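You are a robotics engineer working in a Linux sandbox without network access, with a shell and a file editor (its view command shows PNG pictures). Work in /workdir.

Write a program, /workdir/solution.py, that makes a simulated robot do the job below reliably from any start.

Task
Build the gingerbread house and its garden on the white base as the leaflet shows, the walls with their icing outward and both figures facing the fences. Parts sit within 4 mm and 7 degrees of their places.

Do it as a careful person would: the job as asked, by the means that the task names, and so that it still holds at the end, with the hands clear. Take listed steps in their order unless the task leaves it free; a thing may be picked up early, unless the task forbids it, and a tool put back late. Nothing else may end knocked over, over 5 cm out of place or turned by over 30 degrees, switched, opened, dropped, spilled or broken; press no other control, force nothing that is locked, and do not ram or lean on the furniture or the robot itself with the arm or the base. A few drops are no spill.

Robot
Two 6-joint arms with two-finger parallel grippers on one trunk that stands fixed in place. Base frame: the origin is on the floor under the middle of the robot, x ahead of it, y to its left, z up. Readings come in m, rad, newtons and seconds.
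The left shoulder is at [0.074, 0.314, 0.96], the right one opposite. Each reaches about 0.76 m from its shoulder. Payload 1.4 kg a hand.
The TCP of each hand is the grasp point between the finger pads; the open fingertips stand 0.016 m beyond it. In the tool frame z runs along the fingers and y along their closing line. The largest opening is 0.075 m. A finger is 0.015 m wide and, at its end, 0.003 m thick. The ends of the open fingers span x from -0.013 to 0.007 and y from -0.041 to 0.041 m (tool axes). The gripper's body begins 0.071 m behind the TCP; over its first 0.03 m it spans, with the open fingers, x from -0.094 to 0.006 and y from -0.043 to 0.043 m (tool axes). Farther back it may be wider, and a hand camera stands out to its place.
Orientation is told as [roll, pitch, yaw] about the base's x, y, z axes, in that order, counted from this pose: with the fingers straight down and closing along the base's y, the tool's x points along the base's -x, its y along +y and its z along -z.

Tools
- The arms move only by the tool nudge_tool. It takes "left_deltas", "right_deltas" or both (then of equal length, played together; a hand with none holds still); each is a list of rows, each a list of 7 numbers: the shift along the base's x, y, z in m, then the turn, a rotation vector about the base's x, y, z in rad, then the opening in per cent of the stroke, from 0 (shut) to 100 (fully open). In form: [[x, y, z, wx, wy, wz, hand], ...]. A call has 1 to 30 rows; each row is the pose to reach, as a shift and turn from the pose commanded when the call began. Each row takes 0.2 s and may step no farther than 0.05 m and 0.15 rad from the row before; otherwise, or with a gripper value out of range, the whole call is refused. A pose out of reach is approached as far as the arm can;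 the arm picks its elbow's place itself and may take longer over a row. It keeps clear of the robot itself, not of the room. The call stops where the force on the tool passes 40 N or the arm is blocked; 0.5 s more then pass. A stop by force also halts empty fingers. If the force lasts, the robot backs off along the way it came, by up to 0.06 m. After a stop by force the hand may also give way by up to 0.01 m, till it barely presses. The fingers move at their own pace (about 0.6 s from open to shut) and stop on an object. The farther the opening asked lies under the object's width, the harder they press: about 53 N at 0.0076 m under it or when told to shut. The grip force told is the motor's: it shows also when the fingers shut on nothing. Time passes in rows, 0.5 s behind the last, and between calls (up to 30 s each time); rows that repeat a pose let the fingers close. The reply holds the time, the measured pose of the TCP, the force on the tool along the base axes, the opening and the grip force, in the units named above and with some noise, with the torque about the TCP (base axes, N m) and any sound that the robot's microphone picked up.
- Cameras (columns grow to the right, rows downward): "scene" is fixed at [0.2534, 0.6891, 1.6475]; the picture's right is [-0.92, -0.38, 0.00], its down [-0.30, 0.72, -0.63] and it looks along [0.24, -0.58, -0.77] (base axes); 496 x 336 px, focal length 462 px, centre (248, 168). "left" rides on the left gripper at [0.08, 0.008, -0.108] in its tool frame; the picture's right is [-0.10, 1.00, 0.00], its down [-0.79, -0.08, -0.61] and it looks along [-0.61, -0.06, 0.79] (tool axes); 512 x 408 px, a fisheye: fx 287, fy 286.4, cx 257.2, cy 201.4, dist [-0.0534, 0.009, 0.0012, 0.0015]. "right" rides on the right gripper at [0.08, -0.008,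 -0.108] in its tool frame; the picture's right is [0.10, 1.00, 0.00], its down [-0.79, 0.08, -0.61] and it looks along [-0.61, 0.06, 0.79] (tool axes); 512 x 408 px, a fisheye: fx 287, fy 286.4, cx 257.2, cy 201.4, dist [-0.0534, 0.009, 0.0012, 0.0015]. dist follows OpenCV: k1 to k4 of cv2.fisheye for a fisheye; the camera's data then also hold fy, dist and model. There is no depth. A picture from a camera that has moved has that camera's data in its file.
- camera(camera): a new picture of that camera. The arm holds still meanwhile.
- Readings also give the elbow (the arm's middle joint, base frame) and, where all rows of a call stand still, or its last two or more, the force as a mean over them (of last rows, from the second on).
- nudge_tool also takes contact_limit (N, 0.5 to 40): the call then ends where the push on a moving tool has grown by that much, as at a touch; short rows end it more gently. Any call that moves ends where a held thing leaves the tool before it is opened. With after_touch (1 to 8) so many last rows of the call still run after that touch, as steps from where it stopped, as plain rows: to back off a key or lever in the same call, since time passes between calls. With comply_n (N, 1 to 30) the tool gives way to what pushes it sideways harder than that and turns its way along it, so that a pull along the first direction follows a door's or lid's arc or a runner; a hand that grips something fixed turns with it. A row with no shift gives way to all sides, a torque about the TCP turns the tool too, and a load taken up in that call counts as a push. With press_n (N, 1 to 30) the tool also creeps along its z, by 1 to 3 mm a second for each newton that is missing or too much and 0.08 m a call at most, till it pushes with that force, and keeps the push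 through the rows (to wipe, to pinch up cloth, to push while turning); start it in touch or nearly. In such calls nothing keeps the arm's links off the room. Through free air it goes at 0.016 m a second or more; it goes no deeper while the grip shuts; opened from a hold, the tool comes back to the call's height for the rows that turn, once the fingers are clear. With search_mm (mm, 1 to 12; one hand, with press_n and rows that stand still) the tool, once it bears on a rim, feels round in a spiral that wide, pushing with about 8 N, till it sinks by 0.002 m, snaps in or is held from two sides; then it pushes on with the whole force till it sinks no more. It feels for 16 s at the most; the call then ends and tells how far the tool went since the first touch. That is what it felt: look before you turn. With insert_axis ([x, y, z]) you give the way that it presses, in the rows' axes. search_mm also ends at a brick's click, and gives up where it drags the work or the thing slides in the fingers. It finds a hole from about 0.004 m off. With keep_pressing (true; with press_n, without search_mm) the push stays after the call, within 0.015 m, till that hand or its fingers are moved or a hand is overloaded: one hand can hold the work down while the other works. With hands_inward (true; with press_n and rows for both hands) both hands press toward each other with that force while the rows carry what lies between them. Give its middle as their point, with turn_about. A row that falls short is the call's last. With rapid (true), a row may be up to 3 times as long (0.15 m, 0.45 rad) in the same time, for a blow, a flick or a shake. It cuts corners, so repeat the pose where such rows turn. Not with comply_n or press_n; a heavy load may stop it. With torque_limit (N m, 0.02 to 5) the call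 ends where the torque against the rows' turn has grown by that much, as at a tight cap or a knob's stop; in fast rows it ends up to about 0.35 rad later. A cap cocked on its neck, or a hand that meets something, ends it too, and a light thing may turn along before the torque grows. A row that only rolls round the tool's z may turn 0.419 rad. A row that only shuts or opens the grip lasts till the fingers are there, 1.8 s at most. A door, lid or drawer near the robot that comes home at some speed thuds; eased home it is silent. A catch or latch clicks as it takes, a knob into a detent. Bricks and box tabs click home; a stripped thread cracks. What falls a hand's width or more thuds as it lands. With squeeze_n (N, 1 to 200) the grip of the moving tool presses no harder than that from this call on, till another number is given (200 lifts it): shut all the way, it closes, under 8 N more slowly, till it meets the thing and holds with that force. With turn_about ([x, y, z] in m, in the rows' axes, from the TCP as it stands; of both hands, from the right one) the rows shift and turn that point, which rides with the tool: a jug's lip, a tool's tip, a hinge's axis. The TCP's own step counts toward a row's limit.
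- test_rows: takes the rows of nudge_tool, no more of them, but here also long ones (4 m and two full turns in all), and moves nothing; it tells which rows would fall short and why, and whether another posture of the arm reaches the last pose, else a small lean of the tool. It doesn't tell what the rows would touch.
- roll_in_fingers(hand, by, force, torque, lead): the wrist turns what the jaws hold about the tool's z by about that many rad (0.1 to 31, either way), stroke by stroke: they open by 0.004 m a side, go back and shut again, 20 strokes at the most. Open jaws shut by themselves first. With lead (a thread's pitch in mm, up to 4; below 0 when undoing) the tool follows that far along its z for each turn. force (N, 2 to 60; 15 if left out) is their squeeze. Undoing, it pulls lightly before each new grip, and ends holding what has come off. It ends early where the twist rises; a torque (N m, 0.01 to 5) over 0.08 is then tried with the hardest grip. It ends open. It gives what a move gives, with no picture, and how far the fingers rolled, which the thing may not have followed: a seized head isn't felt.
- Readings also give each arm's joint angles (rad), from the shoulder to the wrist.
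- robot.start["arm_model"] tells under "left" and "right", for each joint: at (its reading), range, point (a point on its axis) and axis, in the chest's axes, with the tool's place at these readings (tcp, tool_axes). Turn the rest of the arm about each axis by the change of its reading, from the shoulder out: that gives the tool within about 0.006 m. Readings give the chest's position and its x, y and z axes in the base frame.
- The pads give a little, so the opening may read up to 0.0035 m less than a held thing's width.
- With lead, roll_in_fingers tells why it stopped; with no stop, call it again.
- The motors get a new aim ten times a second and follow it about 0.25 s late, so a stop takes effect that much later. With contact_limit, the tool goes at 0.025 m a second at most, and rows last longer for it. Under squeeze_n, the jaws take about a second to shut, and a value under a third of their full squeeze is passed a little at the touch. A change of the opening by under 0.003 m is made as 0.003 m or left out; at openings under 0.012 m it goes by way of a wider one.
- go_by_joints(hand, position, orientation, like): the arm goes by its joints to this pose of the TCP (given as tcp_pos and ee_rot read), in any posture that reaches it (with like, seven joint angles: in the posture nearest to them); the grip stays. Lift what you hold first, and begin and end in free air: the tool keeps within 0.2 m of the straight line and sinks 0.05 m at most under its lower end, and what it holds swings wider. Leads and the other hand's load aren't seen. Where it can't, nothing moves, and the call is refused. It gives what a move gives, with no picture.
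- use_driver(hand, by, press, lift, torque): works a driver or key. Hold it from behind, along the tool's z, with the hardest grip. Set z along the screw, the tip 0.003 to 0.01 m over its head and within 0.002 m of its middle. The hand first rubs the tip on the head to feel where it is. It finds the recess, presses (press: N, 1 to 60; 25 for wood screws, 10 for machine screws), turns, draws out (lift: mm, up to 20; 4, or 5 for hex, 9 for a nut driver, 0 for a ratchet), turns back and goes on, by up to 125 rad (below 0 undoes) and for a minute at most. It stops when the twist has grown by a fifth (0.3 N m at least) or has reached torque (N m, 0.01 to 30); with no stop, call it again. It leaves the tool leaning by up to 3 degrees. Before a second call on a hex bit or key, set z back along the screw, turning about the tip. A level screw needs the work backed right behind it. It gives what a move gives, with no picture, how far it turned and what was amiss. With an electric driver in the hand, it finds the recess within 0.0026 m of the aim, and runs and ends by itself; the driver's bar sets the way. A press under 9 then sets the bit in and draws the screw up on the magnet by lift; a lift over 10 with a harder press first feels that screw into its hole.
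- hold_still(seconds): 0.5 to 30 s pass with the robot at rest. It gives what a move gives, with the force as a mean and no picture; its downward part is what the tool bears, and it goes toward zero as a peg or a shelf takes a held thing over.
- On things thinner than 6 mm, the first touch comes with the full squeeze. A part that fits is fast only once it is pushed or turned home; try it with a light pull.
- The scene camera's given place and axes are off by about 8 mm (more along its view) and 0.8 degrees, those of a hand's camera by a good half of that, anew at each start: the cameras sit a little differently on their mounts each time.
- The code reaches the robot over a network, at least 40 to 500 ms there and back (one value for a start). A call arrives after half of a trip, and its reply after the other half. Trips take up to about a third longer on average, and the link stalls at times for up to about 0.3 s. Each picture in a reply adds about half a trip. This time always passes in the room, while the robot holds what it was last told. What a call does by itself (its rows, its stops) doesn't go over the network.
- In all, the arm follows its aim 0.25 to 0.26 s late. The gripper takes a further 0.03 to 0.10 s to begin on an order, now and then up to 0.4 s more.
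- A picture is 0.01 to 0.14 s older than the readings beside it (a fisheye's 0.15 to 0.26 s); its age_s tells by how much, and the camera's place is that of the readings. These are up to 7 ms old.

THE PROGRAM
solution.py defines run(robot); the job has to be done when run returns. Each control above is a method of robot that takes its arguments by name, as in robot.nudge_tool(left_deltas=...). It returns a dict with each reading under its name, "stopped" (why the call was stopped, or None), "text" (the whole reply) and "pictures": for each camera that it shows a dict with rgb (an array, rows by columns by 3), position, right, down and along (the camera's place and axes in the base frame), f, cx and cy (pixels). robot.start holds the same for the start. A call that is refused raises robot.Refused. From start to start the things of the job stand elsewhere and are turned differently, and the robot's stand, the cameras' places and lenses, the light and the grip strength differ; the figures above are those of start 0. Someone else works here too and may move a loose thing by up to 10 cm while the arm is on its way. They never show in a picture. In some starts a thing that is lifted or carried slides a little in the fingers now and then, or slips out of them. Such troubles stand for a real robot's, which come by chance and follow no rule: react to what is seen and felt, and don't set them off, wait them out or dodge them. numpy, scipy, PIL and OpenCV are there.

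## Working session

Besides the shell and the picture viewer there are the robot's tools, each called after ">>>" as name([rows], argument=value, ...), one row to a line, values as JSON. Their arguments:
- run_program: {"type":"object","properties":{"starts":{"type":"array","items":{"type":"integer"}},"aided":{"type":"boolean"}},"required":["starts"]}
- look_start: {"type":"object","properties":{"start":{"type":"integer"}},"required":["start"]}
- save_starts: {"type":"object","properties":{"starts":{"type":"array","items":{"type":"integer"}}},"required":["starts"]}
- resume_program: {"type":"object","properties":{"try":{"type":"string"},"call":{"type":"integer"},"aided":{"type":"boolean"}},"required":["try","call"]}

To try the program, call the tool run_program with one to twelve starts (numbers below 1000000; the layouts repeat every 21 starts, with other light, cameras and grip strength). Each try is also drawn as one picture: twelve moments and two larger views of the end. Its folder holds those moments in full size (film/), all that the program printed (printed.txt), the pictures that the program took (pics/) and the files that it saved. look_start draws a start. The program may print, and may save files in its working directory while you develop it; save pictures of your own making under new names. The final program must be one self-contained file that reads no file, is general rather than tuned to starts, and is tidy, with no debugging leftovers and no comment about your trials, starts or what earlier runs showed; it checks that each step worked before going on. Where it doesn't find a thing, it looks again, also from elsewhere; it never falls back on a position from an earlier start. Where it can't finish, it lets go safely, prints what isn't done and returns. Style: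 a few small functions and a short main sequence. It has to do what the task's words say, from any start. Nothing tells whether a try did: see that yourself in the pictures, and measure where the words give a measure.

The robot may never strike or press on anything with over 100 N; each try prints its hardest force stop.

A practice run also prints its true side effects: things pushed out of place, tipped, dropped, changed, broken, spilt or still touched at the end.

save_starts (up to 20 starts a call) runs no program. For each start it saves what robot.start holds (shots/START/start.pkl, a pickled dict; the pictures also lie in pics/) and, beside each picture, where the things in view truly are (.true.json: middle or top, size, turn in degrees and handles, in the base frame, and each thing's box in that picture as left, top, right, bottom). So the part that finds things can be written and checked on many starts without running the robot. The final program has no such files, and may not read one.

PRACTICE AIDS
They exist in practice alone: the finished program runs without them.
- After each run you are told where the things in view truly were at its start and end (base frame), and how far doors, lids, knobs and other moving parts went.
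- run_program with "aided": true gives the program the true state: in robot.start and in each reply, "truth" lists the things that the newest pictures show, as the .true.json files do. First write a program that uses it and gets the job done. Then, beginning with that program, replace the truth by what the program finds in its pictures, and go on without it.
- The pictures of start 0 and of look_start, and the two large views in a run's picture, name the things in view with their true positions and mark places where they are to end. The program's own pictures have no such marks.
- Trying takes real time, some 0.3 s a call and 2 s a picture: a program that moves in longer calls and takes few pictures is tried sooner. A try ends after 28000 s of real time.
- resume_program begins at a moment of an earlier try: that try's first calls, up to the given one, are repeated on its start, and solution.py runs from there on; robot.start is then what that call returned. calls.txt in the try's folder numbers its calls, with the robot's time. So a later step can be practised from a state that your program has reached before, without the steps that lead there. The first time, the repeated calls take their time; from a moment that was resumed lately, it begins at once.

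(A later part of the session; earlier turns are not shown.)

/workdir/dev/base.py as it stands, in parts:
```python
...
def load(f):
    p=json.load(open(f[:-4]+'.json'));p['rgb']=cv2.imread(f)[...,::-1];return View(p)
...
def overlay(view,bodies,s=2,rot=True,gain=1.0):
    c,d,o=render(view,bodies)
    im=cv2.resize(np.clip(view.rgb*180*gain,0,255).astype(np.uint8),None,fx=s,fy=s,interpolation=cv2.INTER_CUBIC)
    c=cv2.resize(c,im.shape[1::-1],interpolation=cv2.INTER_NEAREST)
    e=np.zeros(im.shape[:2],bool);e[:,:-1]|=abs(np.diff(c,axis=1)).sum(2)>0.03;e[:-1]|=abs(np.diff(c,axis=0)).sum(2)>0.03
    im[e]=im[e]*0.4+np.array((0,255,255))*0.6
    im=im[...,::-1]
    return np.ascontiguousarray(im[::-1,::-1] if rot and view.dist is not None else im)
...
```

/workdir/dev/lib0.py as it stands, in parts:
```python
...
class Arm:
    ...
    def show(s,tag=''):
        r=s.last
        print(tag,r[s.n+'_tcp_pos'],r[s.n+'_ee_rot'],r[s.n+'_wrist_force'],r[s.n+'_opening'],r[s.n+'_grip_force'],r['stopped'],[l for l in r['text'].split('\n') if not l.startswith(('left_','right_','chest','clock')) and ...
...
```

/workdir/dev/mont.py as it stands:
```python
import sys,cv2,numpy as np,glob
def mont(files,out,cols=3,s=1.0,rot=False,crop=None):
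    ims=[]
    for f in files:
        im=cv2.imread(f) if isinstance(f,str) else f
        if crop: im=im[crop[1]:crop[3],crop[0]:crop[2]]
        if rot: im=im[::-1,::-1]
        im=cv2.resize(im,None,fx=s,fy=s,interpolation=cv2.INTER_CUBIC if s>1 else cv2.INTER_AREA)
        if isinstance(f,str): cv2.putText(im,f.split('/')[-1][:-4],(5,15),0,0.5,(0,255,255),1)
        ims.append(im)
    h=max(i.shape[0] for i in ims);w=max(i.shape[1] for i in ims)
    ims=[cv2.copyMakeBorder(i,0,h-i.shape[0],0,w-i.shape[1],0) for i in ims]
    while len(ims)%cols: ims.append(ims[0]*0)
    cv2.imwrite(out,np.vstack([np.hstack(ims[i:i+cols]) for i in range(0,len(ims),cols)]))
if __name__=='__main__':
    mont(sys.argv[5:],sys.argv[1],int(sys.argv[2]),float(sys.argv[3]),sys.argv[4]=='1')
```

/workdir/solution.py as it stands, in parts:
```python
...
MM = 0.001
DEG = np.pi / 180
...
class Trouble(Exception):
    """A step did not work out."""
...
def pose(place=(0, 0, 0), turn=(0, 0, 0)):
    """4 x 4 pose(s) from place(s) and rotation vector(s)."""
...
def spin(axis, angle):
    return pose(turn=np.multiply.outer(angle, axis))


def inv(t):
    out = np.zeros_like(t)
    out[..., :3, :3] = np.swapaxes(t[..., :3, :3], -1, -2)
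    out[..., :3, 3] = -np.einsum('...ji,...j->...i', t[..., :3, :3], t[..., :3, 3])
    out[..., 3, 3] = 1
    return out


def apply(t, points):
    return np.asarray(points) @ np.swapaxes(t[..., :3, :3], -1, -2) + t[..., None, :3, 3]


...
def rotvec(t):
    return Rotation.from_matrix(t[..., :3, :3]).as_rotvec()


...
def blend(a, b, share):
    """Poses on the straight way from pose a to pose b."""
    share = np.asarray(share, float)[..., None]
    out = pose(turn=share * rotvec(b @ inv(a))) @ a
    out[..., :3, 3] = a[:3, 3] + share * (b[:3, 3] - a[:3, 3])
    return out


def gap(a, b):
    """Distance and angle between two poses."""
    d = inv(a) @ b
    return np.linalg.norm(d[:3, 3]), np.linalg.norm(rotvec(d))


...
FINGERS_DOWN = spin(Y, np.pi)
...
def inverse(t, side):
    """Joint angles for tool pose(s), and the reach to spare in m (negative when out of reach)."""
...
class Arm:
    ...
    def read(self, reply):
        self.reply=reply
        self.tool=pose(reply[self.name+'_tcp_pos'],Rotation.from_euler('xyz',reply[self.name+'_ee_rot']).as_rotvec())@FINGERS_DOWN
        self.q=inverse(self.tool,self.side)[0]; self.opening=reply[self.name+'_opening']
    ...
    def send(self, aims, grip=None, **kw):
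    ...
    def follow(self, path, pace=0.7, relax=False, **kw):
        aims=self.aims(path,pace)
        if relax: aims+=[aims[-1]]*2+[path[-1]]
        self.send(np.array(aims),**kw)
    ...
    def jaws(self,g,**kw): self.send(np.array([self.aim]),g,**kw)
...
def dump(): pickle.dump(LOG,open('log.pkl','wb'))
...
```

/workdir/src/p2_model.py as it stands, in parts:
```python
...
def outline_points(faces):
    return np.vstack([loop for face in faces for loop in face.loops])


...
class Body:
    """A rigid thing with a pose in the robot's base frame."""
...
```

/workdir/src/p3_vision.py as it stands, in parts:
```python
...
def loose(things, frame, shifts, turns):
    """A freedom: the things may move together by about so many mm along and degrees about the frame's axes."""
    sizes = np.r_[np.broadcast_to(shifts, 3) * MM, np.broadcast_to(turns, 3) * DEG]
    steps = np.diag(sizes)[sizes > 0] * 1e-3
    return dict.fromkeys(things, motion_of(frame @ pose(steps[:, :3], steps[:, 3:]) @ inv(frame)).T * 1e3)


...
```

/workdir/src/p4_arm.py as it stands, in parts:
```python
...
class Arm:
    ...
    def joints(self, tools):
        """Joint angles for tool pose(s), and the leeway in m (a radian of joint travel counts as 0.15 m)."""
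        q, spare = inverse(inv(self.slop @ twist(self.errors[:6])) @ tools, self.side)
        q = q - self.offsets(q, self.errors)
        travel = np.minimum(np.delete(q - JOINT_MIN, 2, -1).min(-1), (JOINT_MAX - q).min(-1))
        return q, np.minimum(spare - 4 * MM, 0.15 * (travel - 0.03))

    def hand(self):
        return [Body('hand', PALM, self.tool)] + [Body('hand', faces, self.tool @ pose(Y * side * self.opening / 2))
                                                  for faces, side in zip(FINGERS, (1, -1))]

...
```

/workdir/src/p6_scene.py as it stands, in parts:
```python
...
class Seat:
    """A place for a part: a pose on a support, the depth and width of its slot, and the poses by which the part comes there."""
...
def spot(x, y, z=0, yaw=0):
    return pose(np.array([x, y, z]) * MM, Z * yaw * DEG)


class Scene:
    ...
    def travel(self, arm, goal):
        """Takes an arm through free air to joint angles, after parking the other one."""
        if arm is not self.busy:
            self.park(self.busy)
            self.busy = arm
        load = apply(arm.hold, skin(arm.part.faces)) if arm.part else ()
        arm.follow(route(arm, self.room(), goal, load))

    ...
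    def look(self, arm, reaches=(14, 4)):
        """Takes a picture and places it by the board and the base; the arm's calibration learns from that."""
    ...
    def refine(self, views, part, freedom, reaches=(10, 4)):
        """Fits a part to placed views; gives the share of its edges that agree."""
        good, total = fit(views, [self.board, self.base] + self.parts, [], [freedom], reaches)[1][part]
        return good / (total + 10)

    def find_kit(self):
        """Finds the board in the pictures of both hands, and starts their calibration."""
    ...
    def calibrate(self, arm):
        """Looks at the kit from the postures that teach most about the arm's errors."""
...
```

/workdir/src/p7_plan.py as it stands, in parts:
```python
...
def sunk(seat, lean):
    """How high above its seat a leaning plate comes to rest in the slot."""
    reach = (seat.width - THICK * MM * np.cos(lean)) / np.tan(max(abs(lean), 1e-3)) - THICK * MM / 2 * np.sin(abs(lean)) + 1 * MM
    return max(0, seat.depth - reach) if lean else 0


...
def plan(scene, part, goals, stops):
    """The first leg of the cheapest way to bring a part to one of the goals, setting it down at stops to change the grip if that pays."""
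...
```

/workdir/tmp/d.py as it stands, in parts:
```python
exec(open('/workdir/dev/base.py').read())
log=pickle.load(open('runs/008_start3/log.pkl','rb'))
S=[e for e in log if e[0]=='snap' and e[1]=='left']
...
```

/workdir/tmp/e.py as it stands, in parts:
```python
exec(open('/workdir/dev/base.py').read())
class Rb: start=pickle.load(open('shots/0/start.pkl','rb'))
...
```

```bash
cd /workdir; cat > src/p8_skills.py <<'E'


# ---------------------------------------------------------------- picking up and putting down

RUN_UP = 0.02


def line(arm, a, b, step=8 * MM):
    """Joint angles along the straight way between two tool poses."""
    distance, angle = gap(a, b)
    return list(arm.joints(blend(a, b, np.linspace(0, 1, int(max(distance, 0.15 * angle) / step) + 2)[1:]))[0])


def approach(arm, start, end, bias=0):
    """Comes slowly to the end pose with all joints under way, so that their friction is known; gives what they missed by."""
    first, last = arm.joints(np.array([start, end]))[0]
    way = np.where(last >= first, 1, -1)
    first = last - way * np.maximum(abs(last - first), RUN_UP)
    arm.follow([first + bias, last + 0.4 * (first - last) + bias, last + bias], (0.5, 0.15, 0.07))
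    return last - arm.q


def sway(part):
    """How a part may have moved where it rests."""
    return loose([part], part.pose, (1, 1.5, 0.7), (0.4, 4, 0.6))


def check_hold(scene, arm):
    """Looks at the kit and at how the part sits in the hand."""
    view, part = scene.look(arm), arm.part
    share = scene.refine([view], part, loose([part], arm.tool @ pose(Z * PAD), (2, 0.7, 2), (0.6, 2, 0.5)))
    arm.hold = inv(arm.tool) @ part.pose
    return share


def pick(scene, part, leg):
    arm, stance, seat = leg.arm, leg.source, part.seat
    back = pose(-Z * 45 * MM)
    scene.travel(arm, arm.joints(seat.pose @ stance.cage @ back)[0])
    arm.jaws(stance.opening)
    scene.refine([scene.look(arm)], part, sway(part))
    bias = 0
    for _ in range(3):
        cage = part.pose @ stance.cage
        bias += approach(arm, cage @ back, cage, bias)
        if gap(arm.tool @ pose(Z * PAD), cage @ pose(Z * PAD))[0] < 2.5 * MM:
            break
    if stance.lean:
        part.pose = seat.pose @ pose(Z * sunk(seat, stance.lean)) @ spin(Y, stance.lean)
        arm.follow(line(arm, arm.tool, part.pose @ leg.grip), 0.2, opening=leg.width + 8 * MM)
    arm.jaws(0)
    arm.jaws(0)
    if not leg.width - 4.5 * MM < arm.opening < leg.width + 2.5 * MM:
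        raise Trouble(f'the {part.name} is not between the fingers')
    off = inv(leg.grip) @ inv(part.pose) @ arm.tool
    arm.part, arm.hold, part.seat = part, inv(leg.grip @ pose(off[:3, 3] * (1, 0, 1), rotvec(off) * Y)), None
    arm.follow(line(arm, arm.tool, pose(Z * (seat.depth + 22 * MM)) @ arm.tool), 0.25)


def put(scene, part, leg):
    arm, stance, seat = leg.arm, leg.target, leg.target.seat

    def tool(place):
        return seat.pose @ place @ spin(Y, stance.lean) @ inv(arm.hold)

    def foot():
        return inv(seat.pose) @ arm.tool @ arm.hold @ spin(Y, -stance.lean)

    scene.travel(arm, arm.joints(tool(seat.way[0]))[0])
    check_hold(scene, arm)
    hover, rest, bias = pose(Z * (seat.depth + 5 * MM)), sunk(seat, stance.lean), 0
    ends = outline_points(part.faces)
    ends = ends[ends[:, 2] < 1 * MM]
    for attempt in range(8):
        bias += 0.8 * approach(arm, tool(seat.way[-1]), tool(hover), bias)
        note('hover', foot())
        check_hold(scene, arm)
        note('seen', foot())
        miss = abs(apply(foot(), ends) - ends).max(0)
        if miss[0] > 1.0 * MM * (1 + attempt / 5) or miss[1] > 1.5 * MM * (1 + attempt / 5):
            continue
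        arm.follow(line(arm, arm.tool, pose(Z * (rest - 3 * MM - foot()[2, 3])) @ arm.tool), 0.08)
        note('down', foot())
        if foot()[2, 3] < rest + 3 * MM:
            break
    else:
        raise Trouble(f'the {part.name} does not go into its slot')
    check_hold(scene, arm)
    note('seen', foot())
    arm.send([arm.q], stance.opening)
    arm.part, part.seat = None, seat
    if stance.lean:
        arm.follow(line(arm, arm.tool, seat.pose @ stance.cage), 0.12)
    arm.follow(line(arm, arm.tool, arm.tool @ pose(-Z * 45 * MM)), 0.4)
    part.pose = seat.pose
    share = scene.refine([scene.look(arm)], part, loose([part], part.pose, (1, 1.5, 3), (1, 4, 0.6)))
    note('placed %.2f' % share, inv(seat.pose) @ part.pose)
E
cat > dev/harness.py <<'E'
# dev harness: appended to the sources; logs, checkpoints, overlays
import pickle,time,sys,os,traceback,json
np.set_printoptions(precision=1,suppress=True,linewidth=220)
class Spy:
    def __init__(s,robot,n=0): s.robot=robot;s.start=robot.start;s.Refused=robot.Refused;s.n=n;s.truth={};s.log=[]
    def __getattr__(s,k):
        f=getattr(s.robot,k)
        def g(**kw):
            s.n+=1;r=f(**kw)
            if k=='camera': s.truth=r.get('truth')
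            else: s.log.append((s.n,kw,{a:b for a,b in r.items() if a not in('pictures','truth')}))
            if r.get('stopped'): say('STOPPED',r['stopped'])
            return r
        return g
OUT=None;SPY=None;T0=time.time()
def say(*a):
    print('[%d]'%SPY.n,*a,file=OUT,flush=True)
def six(t): return '%s %s'%(t[:3,3]*1e3,rotvec(t)/DEG)
def note(tag,t=None): say(' ',tag,six(t) if t is not None else '')
def truth(name,near):
    tr=SPY.truth;tr=tr.get('things',tr) if isinstance(tr,dict) else tr
    c=[t for t in tr or [] if name in t['name']]
    return min(c,key=lambda t:np.linalg.norm(np.array(t['centre'])-near)) if c else None
def strip(scene):
    for a in scene.arms: a.robot=None;a.reply={k:v for k,v in a.reply.items() if k not in('pictures','truth')}
class Pk(pickle.Pickler):
    def persistent_id(s,o):
        if isinstance(o,type) and o.__name__ in('Arm','Scene','Seat','Body','View','Face') and globals().get(o.__name__) is o: return 'c'+o.__name__
        if isinstance(o,Spy): return 'spy'
        if isinstance(o,list):
            for k,v in dict(SHAPES,board=BOARD,base=BASE).items():
                if o is v: return 'f'+k
class Un(pickle.Unpickler):
    def persistent_load(s,p): return SPY if p=='spy' else globals()[p[1:]] if p[0]=='c' else dict(SHAPES,board=BOARD,base=BASE)[p[1:]]
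def checkpoint(scene,tag):
    for a in scene.arms: a.reply={k:v for k,v in a.reply.items() if k not in('pictures','truth')}
    with open('ck_%d.pkl'%SPY.n,'wb') as f: Pk(f).dump(scene)
    say('CHECKPOINT',tag,'real %.0f cpu %.0f clock %.0f'%(time.time()-T0,time.process_time(),max(a.reply['clock'] for a in scene.arms)))
def restore(f):
    scene=Un(open(f,'rb')).load()
    for b in scene.parts+[scene.board,scene.base]: b.points=outline_points(b.faces)
    return scene
SHOTS=[]
_fit=fit
def fit(views,bodies,masks,freedoms,reaches=(14,4)):
    r=_fit(views,bodies,masks,freedoms,reaches)
    for v in views:
        if not hasattr(v,'n'): v.n=SPY.n
        SHOTS.append((v.n,v.pose.copy(),[(b.name,b.pose.copy()) for b in bodies+masks],[m.pose.copy() for m in v.masks],{b.name:a for b,a in r[1].items() if b.name in('base','board')}))
    return r
def begin(robot,n=0):
    global OUT,SPY
    OUT=open('out.txt','w');SPY=Spy(robot,n);return SPY
def finish():
    pickle.dump((SHOTS,SPY.log),open('log.pkl','wb'));say('END real %.0f cpu %.0f'%(time.time()-T0,time.process_time()))
E
cat > dev/mk.sh <<'E'
#!/bin/bash
# usage: dev/mk.sh main.py  -> solution.py = sources + harness + main
cd /workdir; (echo "import os; os.environ['OMP_NUM_THREADS']=os.environ['OPENBLAS_NUM_THREADS']='1'"; cat src/p*.py; echo; echo 'cv2.setNumThreads(1)'; cat dev/harness.py "$1") > solution.py; python3 -c "import ast;ast.parse(open('/workdir/solution.py').read())"
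E
chmod +x dev/mk.sh
cat > dev/m1.py <<'E'
def desc(l):
    g=l.grip;return '%s c%.1f tilt%3d cam%s lean %d/%d open %d/%d to %s'%(l.arm.name[0],l.cost,np.degrees(np.arccos(-g[2,2])),'dn' if g[2,0]<0 else 'up',round(l.source.lean/DEG),round(l.target.lean/DEG),l.source.opening/MM,l.target.opening/MM,(l.target.seat.place[:2,3]*1e3).round())
def run(robot):
    robot=begin(robot)
    try:
        S=Scene(robot)
        for arm in S.arms: arm.follow([inverse(pose((0.24, 0.5 * arm.side, 0.99)) @ FINGERS_DOWN, arm.side)[0]])
        S.find_kit();note('kit',S.board.pose)
        S.busy=S.arms[0]
        for arm in S.arms[::-1]:
            S.calibrate(arm);say(arm.name,arm.errors*1e3,'slop',six(inv(arm.tool)@inv(arm.slop)@arm.tool))
        checkpoint(S,'calibrated')
        def B(x,y,yaw=0,way=()): return Seat(S.base,spot(x,y,10,yaw),12,8,way)
        for i,goals in [(1,[B(84.5,0,180)]),(0,[B(-14.5,0)])]:
            p=S.parts[i];stops=[B(-14.5,0,a) for a in(0,180)]+[Seat(S.board,spot(20,245,0,a),10,10) for a in(0,180)]
            while p.seat not in goals:
                l=plan(S,p,goals,stops);say(p.name,desc(l))
                pick(S,p,l);say('opening',l.arm.opening);note('hold',l.grip@l.arm.hold);checkpoint(S,'picked')
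                put(S,p,l);checkpoint(S,'put')
    except Exception: say(traceback.format_exc())
    finally: finish()
E
dev/mk.sh dev/m1.py
```

```text
(no output)
```

>>> run_program(starts=[11,14,3], aided=true)

```text
start 11: the program ran to its end; ended at 222 s after 84 calls; force stops 0; side effects: ginger gable0 broken; ginger gable1 broken; ginger gable0 is still touched; picture: runs/013_start11/film.png
truly, at the start (base frame, m): gingerbread gable middle [0.535, 0.245, 0.807], turned -90.0 degrees; gingerbread wall middle [0.425, 0.245, 0.784], turned -90.0 degrees; gingerbread roof panel middle [0.437, -0.248, 0.764], turned 0.0 degrees; gingerbread figure middle [0.31, 0.287, 0.787], turned -90.0 degrees; wafer fence middle [0.28, 0.055, 0.772], turned -90.0 degrees; gingerbread gable middle [0.48, 0.245, 0.807], turned -90.0 degrees; gingerbread wall middle [0.37, 0.245, 0.784], turned -90.0 degrees; gingerbread roof panel middle [0.567, -0.23, 0.764], turned -71.0 degrees; gingerbread figure middle [0.31, 0.203, 0.787], turned -90.0 degrees; wafer fence middle [0.28, -0.055, 0.772], turned -90.0 degrees; chocolate chimney middle [0.344, -0.194, 0.772], turned 81.0 degrees; forked tree half middle [0.28, -0.165, 0.792], turned -90.0 degrees; pointed tree half middle [0.28, -0.268, 0.799], turned -90.0 degrees; peppermint stick middle [0.35, -0.285, 0.787], turned -90.0 degrees; pastry board middle [0.42, 0.0, 0.754], turned -90.0 degrees; grooved house base middle [0.46, 0.0, 0.763], turned -90.0 degrees
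truly, at the end (base frame, m): gingerbread gable middle [0.444, 0.002, 0.824], turned -90.0 degrees; gingerbread wall middle [0.425, 0.245, 0.784], turned -90.0 degrees; gingerbread roof panel middle [0.437, -0.248, 0.764], turned 0.0 degrees; gingerbread figure middle [0.31, 0.287, 0.787], turned -90.0 degrees; wafer fence middle [0.28, 0.055, 0.772], turned -90.0 degrees; gingerbread gable middle [0.543, 0.0, 0.815], turned 90.0 degrees; gingerbread wall middle [0.37, 0.245, 0.784], turned -90.0 degrees; gingerbread roof panel middle [0.567, -0.23, 0.764], turned -71.0 degrees; gingerbread figure middle [0.31, 0.203, 0.787], turned -90.0 degrees; wafer fence middle [0.28, -0.055, 0.772], turned -90.0 degrees; chocolate chimney middle [0.344, -0.194, 0.772], turned 81.0 degrees; forked tree half middle [0.28, -0.165, 0.792], turned -90.0 degrees; pointed tree half middle [0.28, -0.268, 0.799], turned -90.0 degrees; peppermint stick middle [0.35, -0.285, 0.787], turned -90.0 degrees; grooved house base middle [0.46, 0.0, 0.763], turned -90.0 degrees; pastry board middle [0.42, 0.0, 0.754], turned -90.0 degrees

start 14: the program ran to its end; ended at 206 s after 74 calls; force stops 0; side effects: ginger gable0 broken; ginger gable1 broken; picture: runs/013_start14/film.png
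truly, at the start (base frame, m): gingerbread gable middle [0.585, 0.245, 0.807], turned -90.0 degrees; gingerbread wall middle [0.475, 0.245, 0.784], turned -90.0 degrees; gingerbread roof panel middle [0.487, -0.248, 0.764], turned 0.0 degrees; gingerbread figure middle [0.36, 0.287, 0.787], turned -90.0 degrees; wafer fence middle [0.33, 0.055, 0.772], turned -90.0 degrees; gingerbread gable middle [0.53, 0.245, 0.807], turned -90.0 degrees; gingerbread wall middle [0.42, 0.245, 0.784], turned -90.0 degrees; gingerbread roof panel middle [0.615, -0.237, 0.764], turned 2.0 degrees; gingerbread figure middle [0.36, 0.203, 0.787], turned -90.0 degrees; wafer fence middle [0.33, -0.055, 0.772], turned -90.0 degrees; chocolate chimney middle [0.367, -0.185, 0.772], turned -74.0 degrees; forked tree half middle [0.33, -0.165, 0.792], turned -90.0 degrees; pointed tree half middle [0.33, -0.268, 0.799], turned -90.0 degrees; peppermint stick middle [0.4, -0.285, 0.787], turned -90.0 degrees; pastry board middle [0.47, 0.0, 0.754], turned -90.0 degrees; grooved house base middle [0.51, 0.0, 0.763], turned -90.0 degrees
truly, at the end (base frame, m): gingerbread gable middle [0.495, 0.0, 0.815], turned -90.0 degrees; gingerbread wall middle [0.475, 0.245, 0.784], turned -90.0 degrees; gingerbread roof panel middle [0.487, -0.248, 0.764], turned 0.0 degrees; gingerbread figure middle [0.36, 0.287, 0.787], turned -90.0 degrees; wafer fence middle [0.33, 0.055, 0.772], turned -90.0 degrees; gingerbread gable middle [0.58, 0.0, 0.813], turned 90.0 degrees; gingerbread wall middle [0.42, 0.245, 0.784], turned -90.0 degrees; gingerbread roof panel middle [0.615, -0.237, 0.764], turned 2.0 degrees; gingerbread figure middle [0.36, 0.203, 0.787], turned -90.0 degrees; wafer fence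 middle [0.33, -0.055, 0.772], turned -90.0 degrees; chocolate chimney middle [0.367, -0.185, 0.772], turned -74.0 degrees; forked tree half middle [0.33, -0.165, 0.792], turned -90.0 degrees; pointed tree half middle [0.33, -0.268, 0.799], turned -90.0 degrees; peppermint stick middle [0.4, -0.285, 0.787], turned -90.0 degrees; grooved house base middle [0.51, 0.0, 0.763], turned -90.0 degrees; pastry board middle [0.47, 0.0, 0.754], turned -90.0 degrees

start 3: the program ran to its end; ended at 123 s after 36 calls; force stops 0; side effects: ginger gable1 is still touched; picture: runs/013_start3/film.png
truly, at the start (base frame, m): gingerbread gable middle [0.635, 0.195, 0.807], turned -90.0 degrees; gingerbread wall middle [0.525, 0.195, 0.784], turned -90.0 degrees; gingerbread roof panel middle [0.537, -0.298, 0.764], turned 0.0 degrees; gingerbread figure middle [0.41, 0.237, 0.787], turned -90.0 degrees; wafer fence middle [0.38, 0.005, 0.772], turned -90.0 degrees; gingerbread gable middle [0.58, 0.195, 0.807], turned -90.0 degrees; gingerbread wall middle [0.47, 0.195, 0.784], turned -90.0 degrees; gingerbread roof panel middle [0.647, -0.298, 0.764], turned 0.0 degrees; gingerbread figure middle [0.41, 0.153, 0.787], turned -90.0 degrees; wafer fence middle [0.38, -0.105, 0.772], turned -90.0 degrees; chocolate chimney middle [0.416, -0.354, 0.772], turned -84.0 degrees; forked tree half middle [0.38, -0.215, 0.792], turned -90.0 degrees; pointed tree half middle [0.38, -0.318, 0.799], turned -90.0 degrees; peppermint stick middle [0.45, -0.335, 0.787], turned -90.0 degrees; pastry board middle [0.52, -0.05, 0.754], turned -90.0 degrees; grooved house base middle [0.56, -0.05, 0.763], turned -90.0 degrees
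truly, at the end (base frame, m): gingerbread gable middle [0.635, 0.195, 0.807], turned -90.0 degrees; gingerbread wall middle [0.525, 0.195, 0.784], turned -90.0 degrees; gingerbread roof panel middle [0.537, -0.298, 0.764], turned 0.0 degrees; gingerbread figure middle [0.41, 0.237, 0.787], turned -90.0 degrees; wafer fence middle [0.38, 0.005, 0.772], turned -90.0 degrees; gingerbread gable middle [0.584, 0.198, 0.806], turned -89.0 degrees; gingerbread wall middle [0.47, 0.195, 0.784], turned -90.0 degrees; gingerbread roof panel middle [0.647, -0.298, 0.764], turned 0.0 degrees; gingerbread figure middle [0.41, 0.153, 0.787], turned -90.0 degrees; wafer fence middle [0.38, -0.105, 0.772], turned -90.0 degrees; chocolate chimney middle [0.416, -0.353, 0.772], turned -84.0 degrees; forked tree half middle [0.38, -0.215, 0.792], turned -90.0 degrees; pointed tree half middle [0.38, -0.318, 0.799], turned -90.0 degrees; pastry board middle [0.52, -0.05, 0.754], turned -90.0 degrees; grooved house base middle [0.56, -0.05, 0.763], turned -90.0 degrees; gingerbread house leaflet middle [0.874, -0.096, 0.873], turned -101.0 degrees
```

```bash
cd /workdir; for s in 11 14 3; do cat runs/013_start$s/out.txt; done; cat runs/013_start14/calls.txt | cut -c1-150 | sed -n 30,50p
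```

```text
[6]   kit [461.4   0.5 752. ] [0.  0.  0.5]
[17] right [ -3.5  -2.1   0.5  -8.5  -0.2   5.6   1.2  -2.8   1.8 -27.5  -0.8  19.8   2.    7.   -1.7   0.8  -1.3   2.2  -2.1   2.3] slop [ 0.1 -0.6 -0.2] [-0.  -0.   0.1]
[27] left [ -4.9  -5.2   3.5   0.6  -5.1   4.6   0.5   2.7   3.3 -35.2  29.1 -17.7   3.7   3.    4.4  -4.5   0.6   6.   -5.1  -3.5] slop [ 0.2 -0.1  0.2] [-0.  0. -0.]
[27] CHECKPOINT calibrated real 98 cpu 8 clock 86
[27] gable l c3.6 tilt 29 camup lean 0/0 open 25/25 to [84.  0.]
[35] opening 0.0029
[35]   hold [-0.   1.   0.7] [-0.2 -0.  -0. ]
[35] CHECKPOINT picked real 121 cpu 9 clock 106
[39]   hover [ 3.1 -2.3 14.6] [-0.2 -0.7 -0. ]
[40]   seen [ 1.7 -6.1 14.4] [-0.6 -0.4  0.3]
[41]   hover [ 0.1 -0.8 14.3] [-0.2 -0.3  0.3]
[42]   seen [ 1.2 -1.2 13.3] [-0.4 -0.3  0.3]
[43]   hover [ 1.1 -2.3 13.2] [-0.2 -0.3 -0.3]
[44]   seen [ 1.2 -4.  12.8] [-0.2 -0.1 -0.1]
[45]   hover [-0.8  2.1 21.7] [ 0.2  0.3 -0. ]
[46]   seen [-1.3  0.4 22.2] [-0.1  0.5  0.1]
[47]   down [ 1.1 -0.1 -3.3] [-0.1 -0.3  0.1]
[48]   seen [ 0.5 -1.4 -3.1] [-0.1 -0.2  0.3]
[51]   placed 0.56 [ 0.8  0.3 -0.1] [-0.1  1.5 -0. ]
[51] CHECKPOINT put real 183 cpu 13 clock 140
[51] gable l c3.0 tilt 20 camdn lean 0/0 open 25/25 to [-14.   0.]
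[61] opening 0.0023
[61]   hold [ 0.  -0.7 -1.5] [-0.1 -0.  -0. ]
[61] CHECKPOINT picked real 216 cpu 15 clock 172
[64]   hover [-3.2  4.3 12.6] [ 0.6  1.  -0. ]
[65]   seen [-3.6  2.3 12.6] [-0.2  1.  -0.1]
[66]   hover [-0.6 -0.7 15.9] [-0.  -0.1  0. ]
[67]   seen [-1.3 -1.  15.8] [-0.4  0.1 -0.1]
[68]   hover [ 0.5  0.5 17.5] [ 0.1 -0.1  0.1]
[69]   seen [-0.8  0.9 16.8] [ 0.1  0.1 -0.1]
[70]   down [-1.9 -0.1 10.1] [ 0. -0. -0.]
[71]   hover [-2.1 -0.5 13.3] [ 0.1  0.4 -0.2]
[72]   seen [-2.4  0.2 13. ] [ 0.4  0.4 -0.2]
[73]   hover [ 1.8  0.4 18.6] [-0.1 -0.3 -0. ]
[74]   seen [ 1.5  1.1 18.5] [-0.  -0.2  0.1]
[75]   down [ 0.3  3.5 10. ] [0.3 0.  0.7]
[76]   hover [ 0.7  0.1 19.4] [-0.   0.   0.4]
[77]   seen [-1.1  0.3 18.9] [0.2 0.2 0.1]
[78]   down [-2.1  1.3  8. ] [0.2 0.1 0.4]
[79]   hover [ 0.5  0.9 15.7] [-0.1 -0.1 -0.2]
[80]   seen [-0.   0.6 15.8] [-0.1  0.  -0.2]
[81]   down [-1.2  0.3  7.3] [0.1 0.2 0.2]
[82]   hover [ 0.3 -1.5 18.5] [-0.1 -0.  -0.1]
[83]   seen [-0.7 -0.7 18.4] [ 0.1  0.2 -0.2]
[84]   down [-2.5  1.5  6.9] [0.5 0.4 0.2]
[84] Traceback (most recent call last):
  File "solution.py", line 1070, in run
    put(S,p,l);checkpoint(S,'put')
    ~~~^^^^^^^
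  File "solution.py", line 984, in put
    raise Trouble(f'the {part.name} does not go into its slot')
<run_path>.Trouble: the gable does not go into its slot

[84] END real 307 cpu 20
[6]   kit [519.    1.8 752. ] [0.  0.  0.4]
[16] right [ 21.7   0.2   2.3  -7.2  -5.8   7.   -2.8   2.5   9.1  37.1 -16.5 -30.8   2.4   5.4  -3.9   5.4  -6.2  -8.1   1.   -2.2] slop [-0.2  0.1  0.1] [-0.  -0.   0.1]
[27] left [ 17.9  -0.4   0.9   8.2  -3.1   9.9  -4.    6.8   4.7  28.4   3.7 -14.8   1.5   6.1  -0.6  -3.5  -2.5  -1.9  -0.5   2. ] slop [0.6 0.1 0.5] [-0.   0.1 -0. ]
[27] CHECKPOINT calibrated real 100 cpu 8 clock 86
[27] gable l c4.8 tilt 20 camup lean 0/9 open 25/25 to [84.  0.]
[36] opening 0.0032
[36]   hold [ 0.   2.4 -3.6] [0.5 0.  0. ]
[36] CHECKPOINT picked real 126 cpu 9 clock 113
[40]   hover [ 3.9 -3.2 11.3] [-0.3 -0.9 -0.1]
[41]   seen [ 2.2 -3.5 11.5] [-0.1 -0.7  0. ]
[42]   hover [ 3.1  0.6 11.2] [-0.1 -0.7 -0.1]
[43]   seen [ 1.5  0.8 11.6] [ 0.2 -0.3 -0.1]
[44]   hover [ 0.7 -0.9 13.8] [-0.3 -0.3  0.3]
[45]   seen [ 0.8  0.1 13.8] [ 0.2 -0.2  0.3]
[46]   down [ 0.2 -1.1 -0.3] [ 0.  -0.2  0.5]
[47]   seen [-0.5 -0.6  0.3] [ 0.2 -0.2  0.6]
[51]   placed 0.01 [ 0.  -0.3  0. ] [ 0.  -0.6  0. ]
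[51] CHECKPOINT put real 195 cpu 12 clock 148
[51] gable l c3.9 tilt 29 camdn lean -3/0 open 19/25 to [-14.   0.]
[61] opening 0.0029
[61]   hold [-0.   0.1  2.9] [-0. -0.  0.]
[61] CHECKPOINT picked real 235 cpu 14 clock 180
[64]   hover [-3.1  3.  12.6] [ 0.7  0.7 -0. ]
[65]   seen [-2.3  4.8 12. ] [ 0.7  0.5 -0. ]
[66]   hover [-2.  1. 16.] [-0.   0.4  0.1]
[67]   seen [-1.9  1.9 15.4] [-0.   0.3  0.1]
[68]   hover [ 1.8 -1.8 20.6] [-0.4 -0.4 -0. ]
[69]   seen [ 0.8 -0.9 19.7] [-0.3 -0.2  0. ]
[70]   down [-1.1  0.2 -3.3] [-0.2 -0.   0.1]
[71]   seen [-1.4  0.5 -3.5] [-0.3 -0.2 -0.4]
[74]   placed 0.36 [ 0.7  0.2 -0.8] [-0.2  0.9 -0.5]
[74] CHECKPOINT put real 283 cpu 17 clock 205
[74] END real 283 cpu 17
[6]   kit [561.3 -45.3 752. ] [0.  0.  0.4]
[16] right [ 12.9  -2.3  -2.2  -9.2  -2.9   0.9  -1.9  -1.5   4.1  32.5 -25.9  25.8   2.8   5.7  -0.7  -1.    3.   -1.1  -1.6   3.2] slop [-0.5 -0.3 -0.4] [-0.1 -0.1  0.1]
[27] left [ -2.7   3.1   4.6   6.5 -10.9   6.3  -0.5   4.6   8.5 -29.2   8.1 -13.4   4.2   5.4   0.9   3.7   3.1   6.2  -1.3   0.7] slop [ 0.5 -0.3 -0.3] [0.  0.  0.1]
[27] CHECKPOINT calibrated real 105 cpu 8 clock 96
[27] gable l c14.2 tilt 20 camup lean -12/24 open 23/39 to [84.  0.]
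[36] Traceback (most recent call last):
  File "solution.py", line 1069, in run
    pick(S,p,l);say('opening',l.arm.opening);note('hold',l.grip@l.arm.hold);checkpoint(S,'picked')
    ~~~~^^^^^^^
  File "solution.py", line 951, in pick
    raise Trouble(f'the {part.name} is not between the fingers')
<run_path>.Trouble: the gable is not between the fingers

[36] END real 145 cpu 10
30 98.1 s nudge_tool
31 98.4 s camera
32 103.6 s nudge_tool
33 108.8 s nudge_tool
34 109.9 s nudge_tool
35 110.8 s nudge_tool
36 113.0 s nudge_tool
37 120.1 s nudge_tool
38 123.9 s nudge_tool
39 124.1 s camera
40 128.0 s nudge_tool
41 128.3 s camera
42 132.5 s nudge_tool
43 132.7 s camera
44 137.2 s nudge_tool
45 137.4 s camera
46 140.4 s nudge_tool
47 140.6 s camera
48 142.6 s nudge_tool
49 145.6 s nudge_tool
50 148.1 s nudge_tool
```

View /workdir/runs/013_start14/film.png

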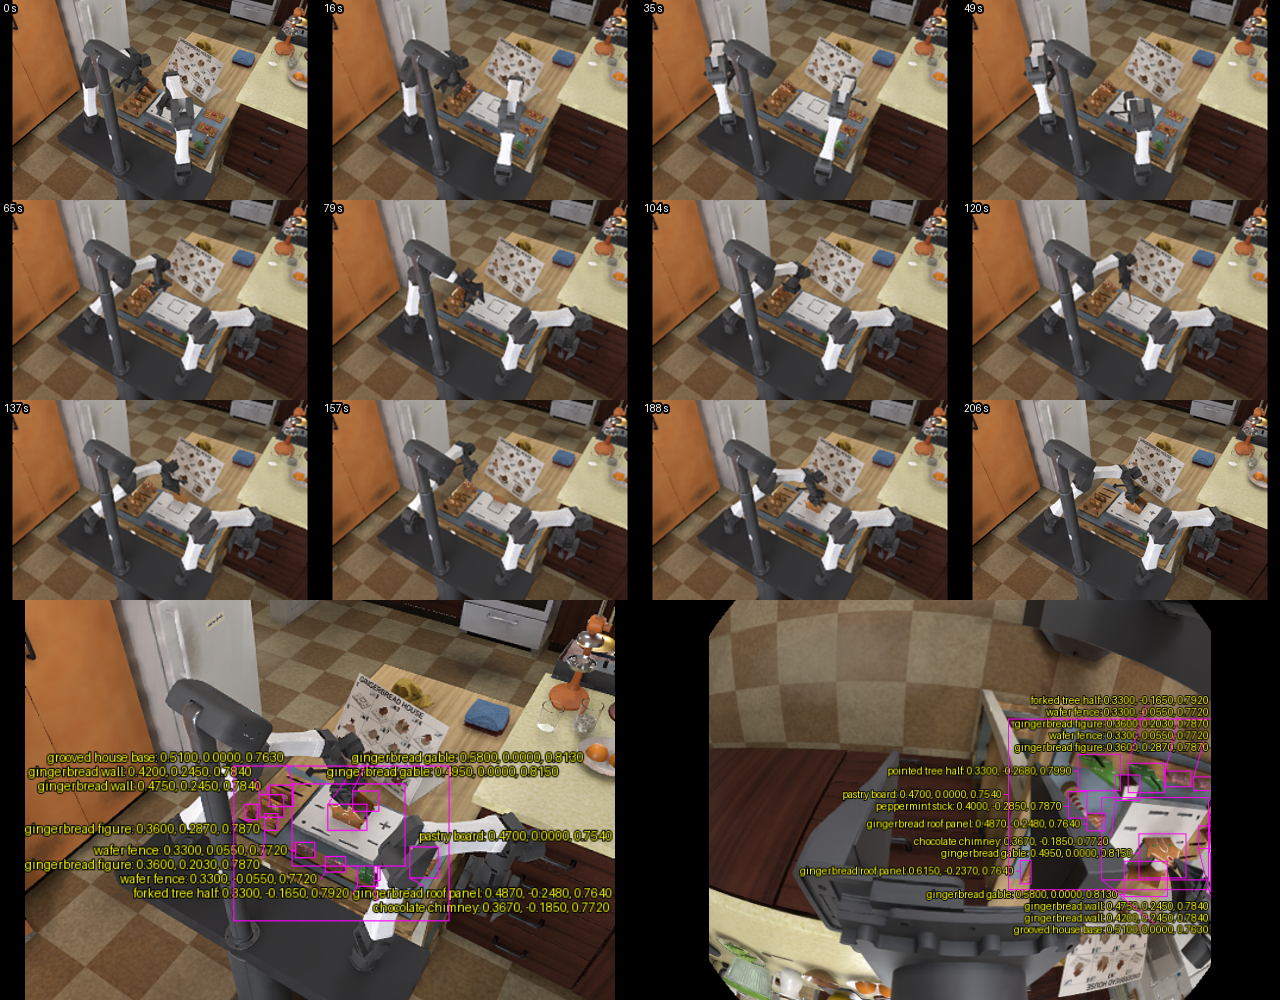

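```bash
cd /workdir; cat > dev/show.py <<'E'
# usage: show.py run scale cols n1 n2 ...   (n with suffix r = raw, no overlay); crops round the middle if scale>1.5
exec(open('/workdir/dev/base.py').read())
run=sys.argv[1];run=run if '/' in run else glob.glob('/workdir/runs/'+run.replace('_','_start'))[0];s=float(sys.argv[2]);cols=int(sys.argv[3])
SH,LOG=pickle.load(open(run+'/log.pkl','rb'));FACES=dict(SHAPES,board=BOARD,base=BASE)
files={int(os.path.basename(f)[:3]):f for f in glob.glob(run+'/pics/*.png')}
ims=[]
for a in sys.argv[4:]:
    n=int(a.rstrip('r'));v=load(files[n]);sh=[x for x in SH if x[0]==n]
    B=[]
    if sh and not a.endswith('r'):
        _,v.pose,bs,hs,ag=sh[-1];B=[Body(k,FACES[k],p) for k,p in bs if k in FACES]+[Body('h',f,p) for f,p in zip([PALM]+FINGERS,hs)]
    im=overlay(v,B,s,gain=min(2,0.75/np.percentile(v.rgb,80)))
    if s>1.5: h,w=im.shape[:2];im=np.ascontiguousarray(im[int(h*.22):int(h*.9),int(w*.24):int(w*.76)])
    cv2.putText(im,a,(5,18),0,0.6,(0,255,255),2);ims.append(im)
mont(ims,'/workdir/tmp/m.png',cols)
E
ls runs/013_start14/pics | grep png | tr '\n' ' '; python3 dev/show.py 013_14 2 3 45 47 47r 51 71 74
```

```text
000_left.png 000_right.png 000_scene.png 005_left.png 008_right.png 013_right.png 016_right.png 020_right.png 023_right.png 029_left.png 032_left.png 036_left.png 039_left.png 044_left.png 055_left.png 058_left.png 060_left.png 063_left.png 065_left.png 070_left.png 075_left.png 085_left.png 088_left.png 090_left.png 092_left.png 095_left.png 098_left.png Traceback (most recent call last):
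  File "/workdir/dev/show.py", line 8, in <module>
    n=int(a.rstrip('r'));v=load(files[n]);sh=[x for x in SH if x[0]==n]
                                ~~~~~^^^
KeyError: 45
```

View /workdir/tmp/m.png

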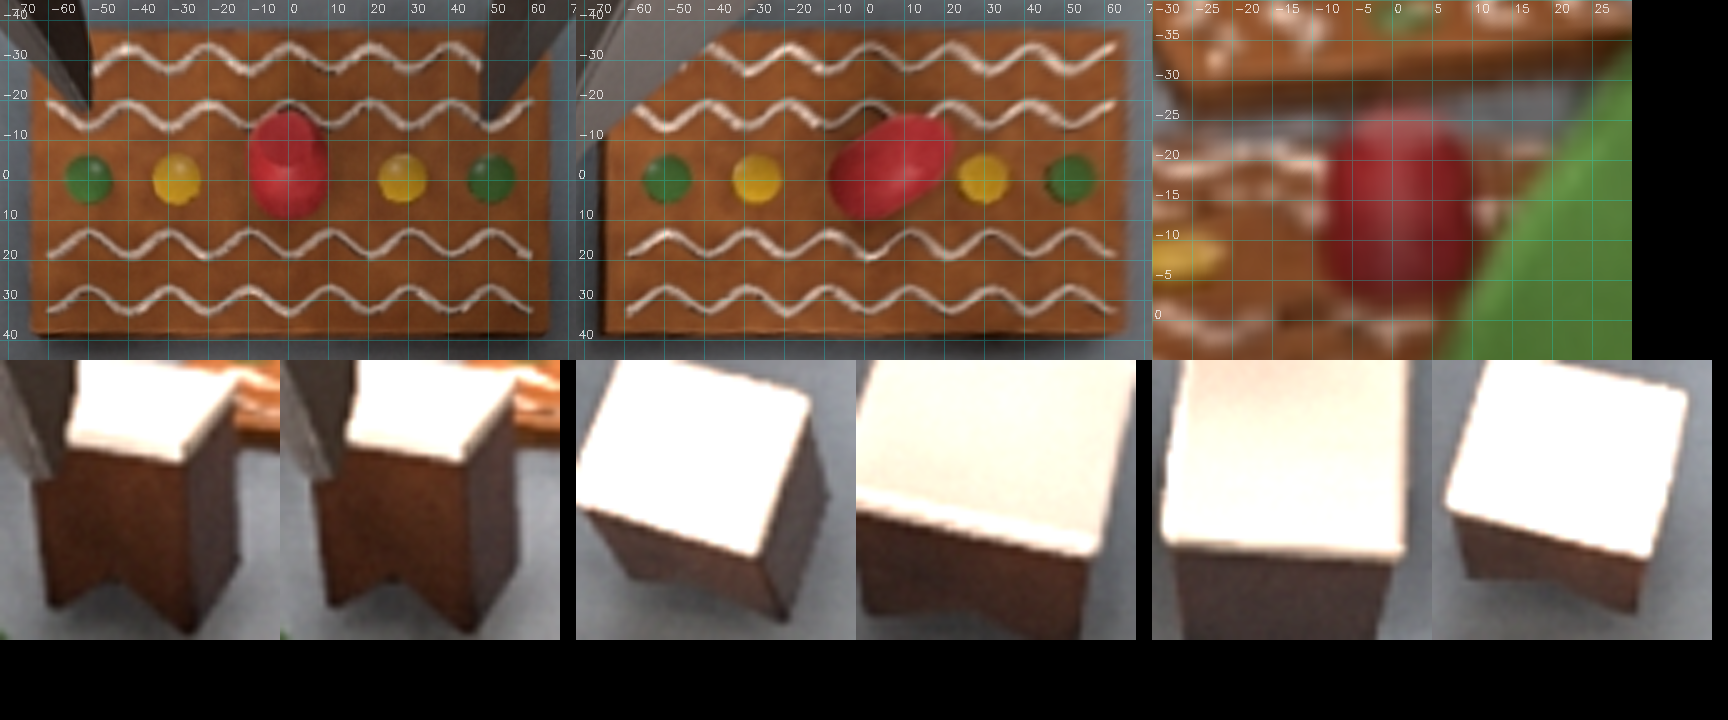

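```bash
cd /workdir; python3 - <<'E'
s=open('dev/show.py').read()
s=s.replace("files={int(os.path.basename(f)[:3]):f for f in glob.glob(run+'/pics/*.png')}","""calls=[int(l.split()[0]) for l in open(run+'/calls.txt') if l.strip().endswith('camera')]
pics=sorted([f for f in glob.glob(run+'/pics/*.png') if not os.path.basename(f).startswith('000')],key=lambda f:int(os.path.basename(f).split('_')[0]))
files=dict(zip(calls[::-1],pics[::-1]))""")
open('dev/show.py','w').write(s)
E
python3 dev/show.py 013_14 2 3 45 47 47r 51 71 74
```

```text
(no output)
```

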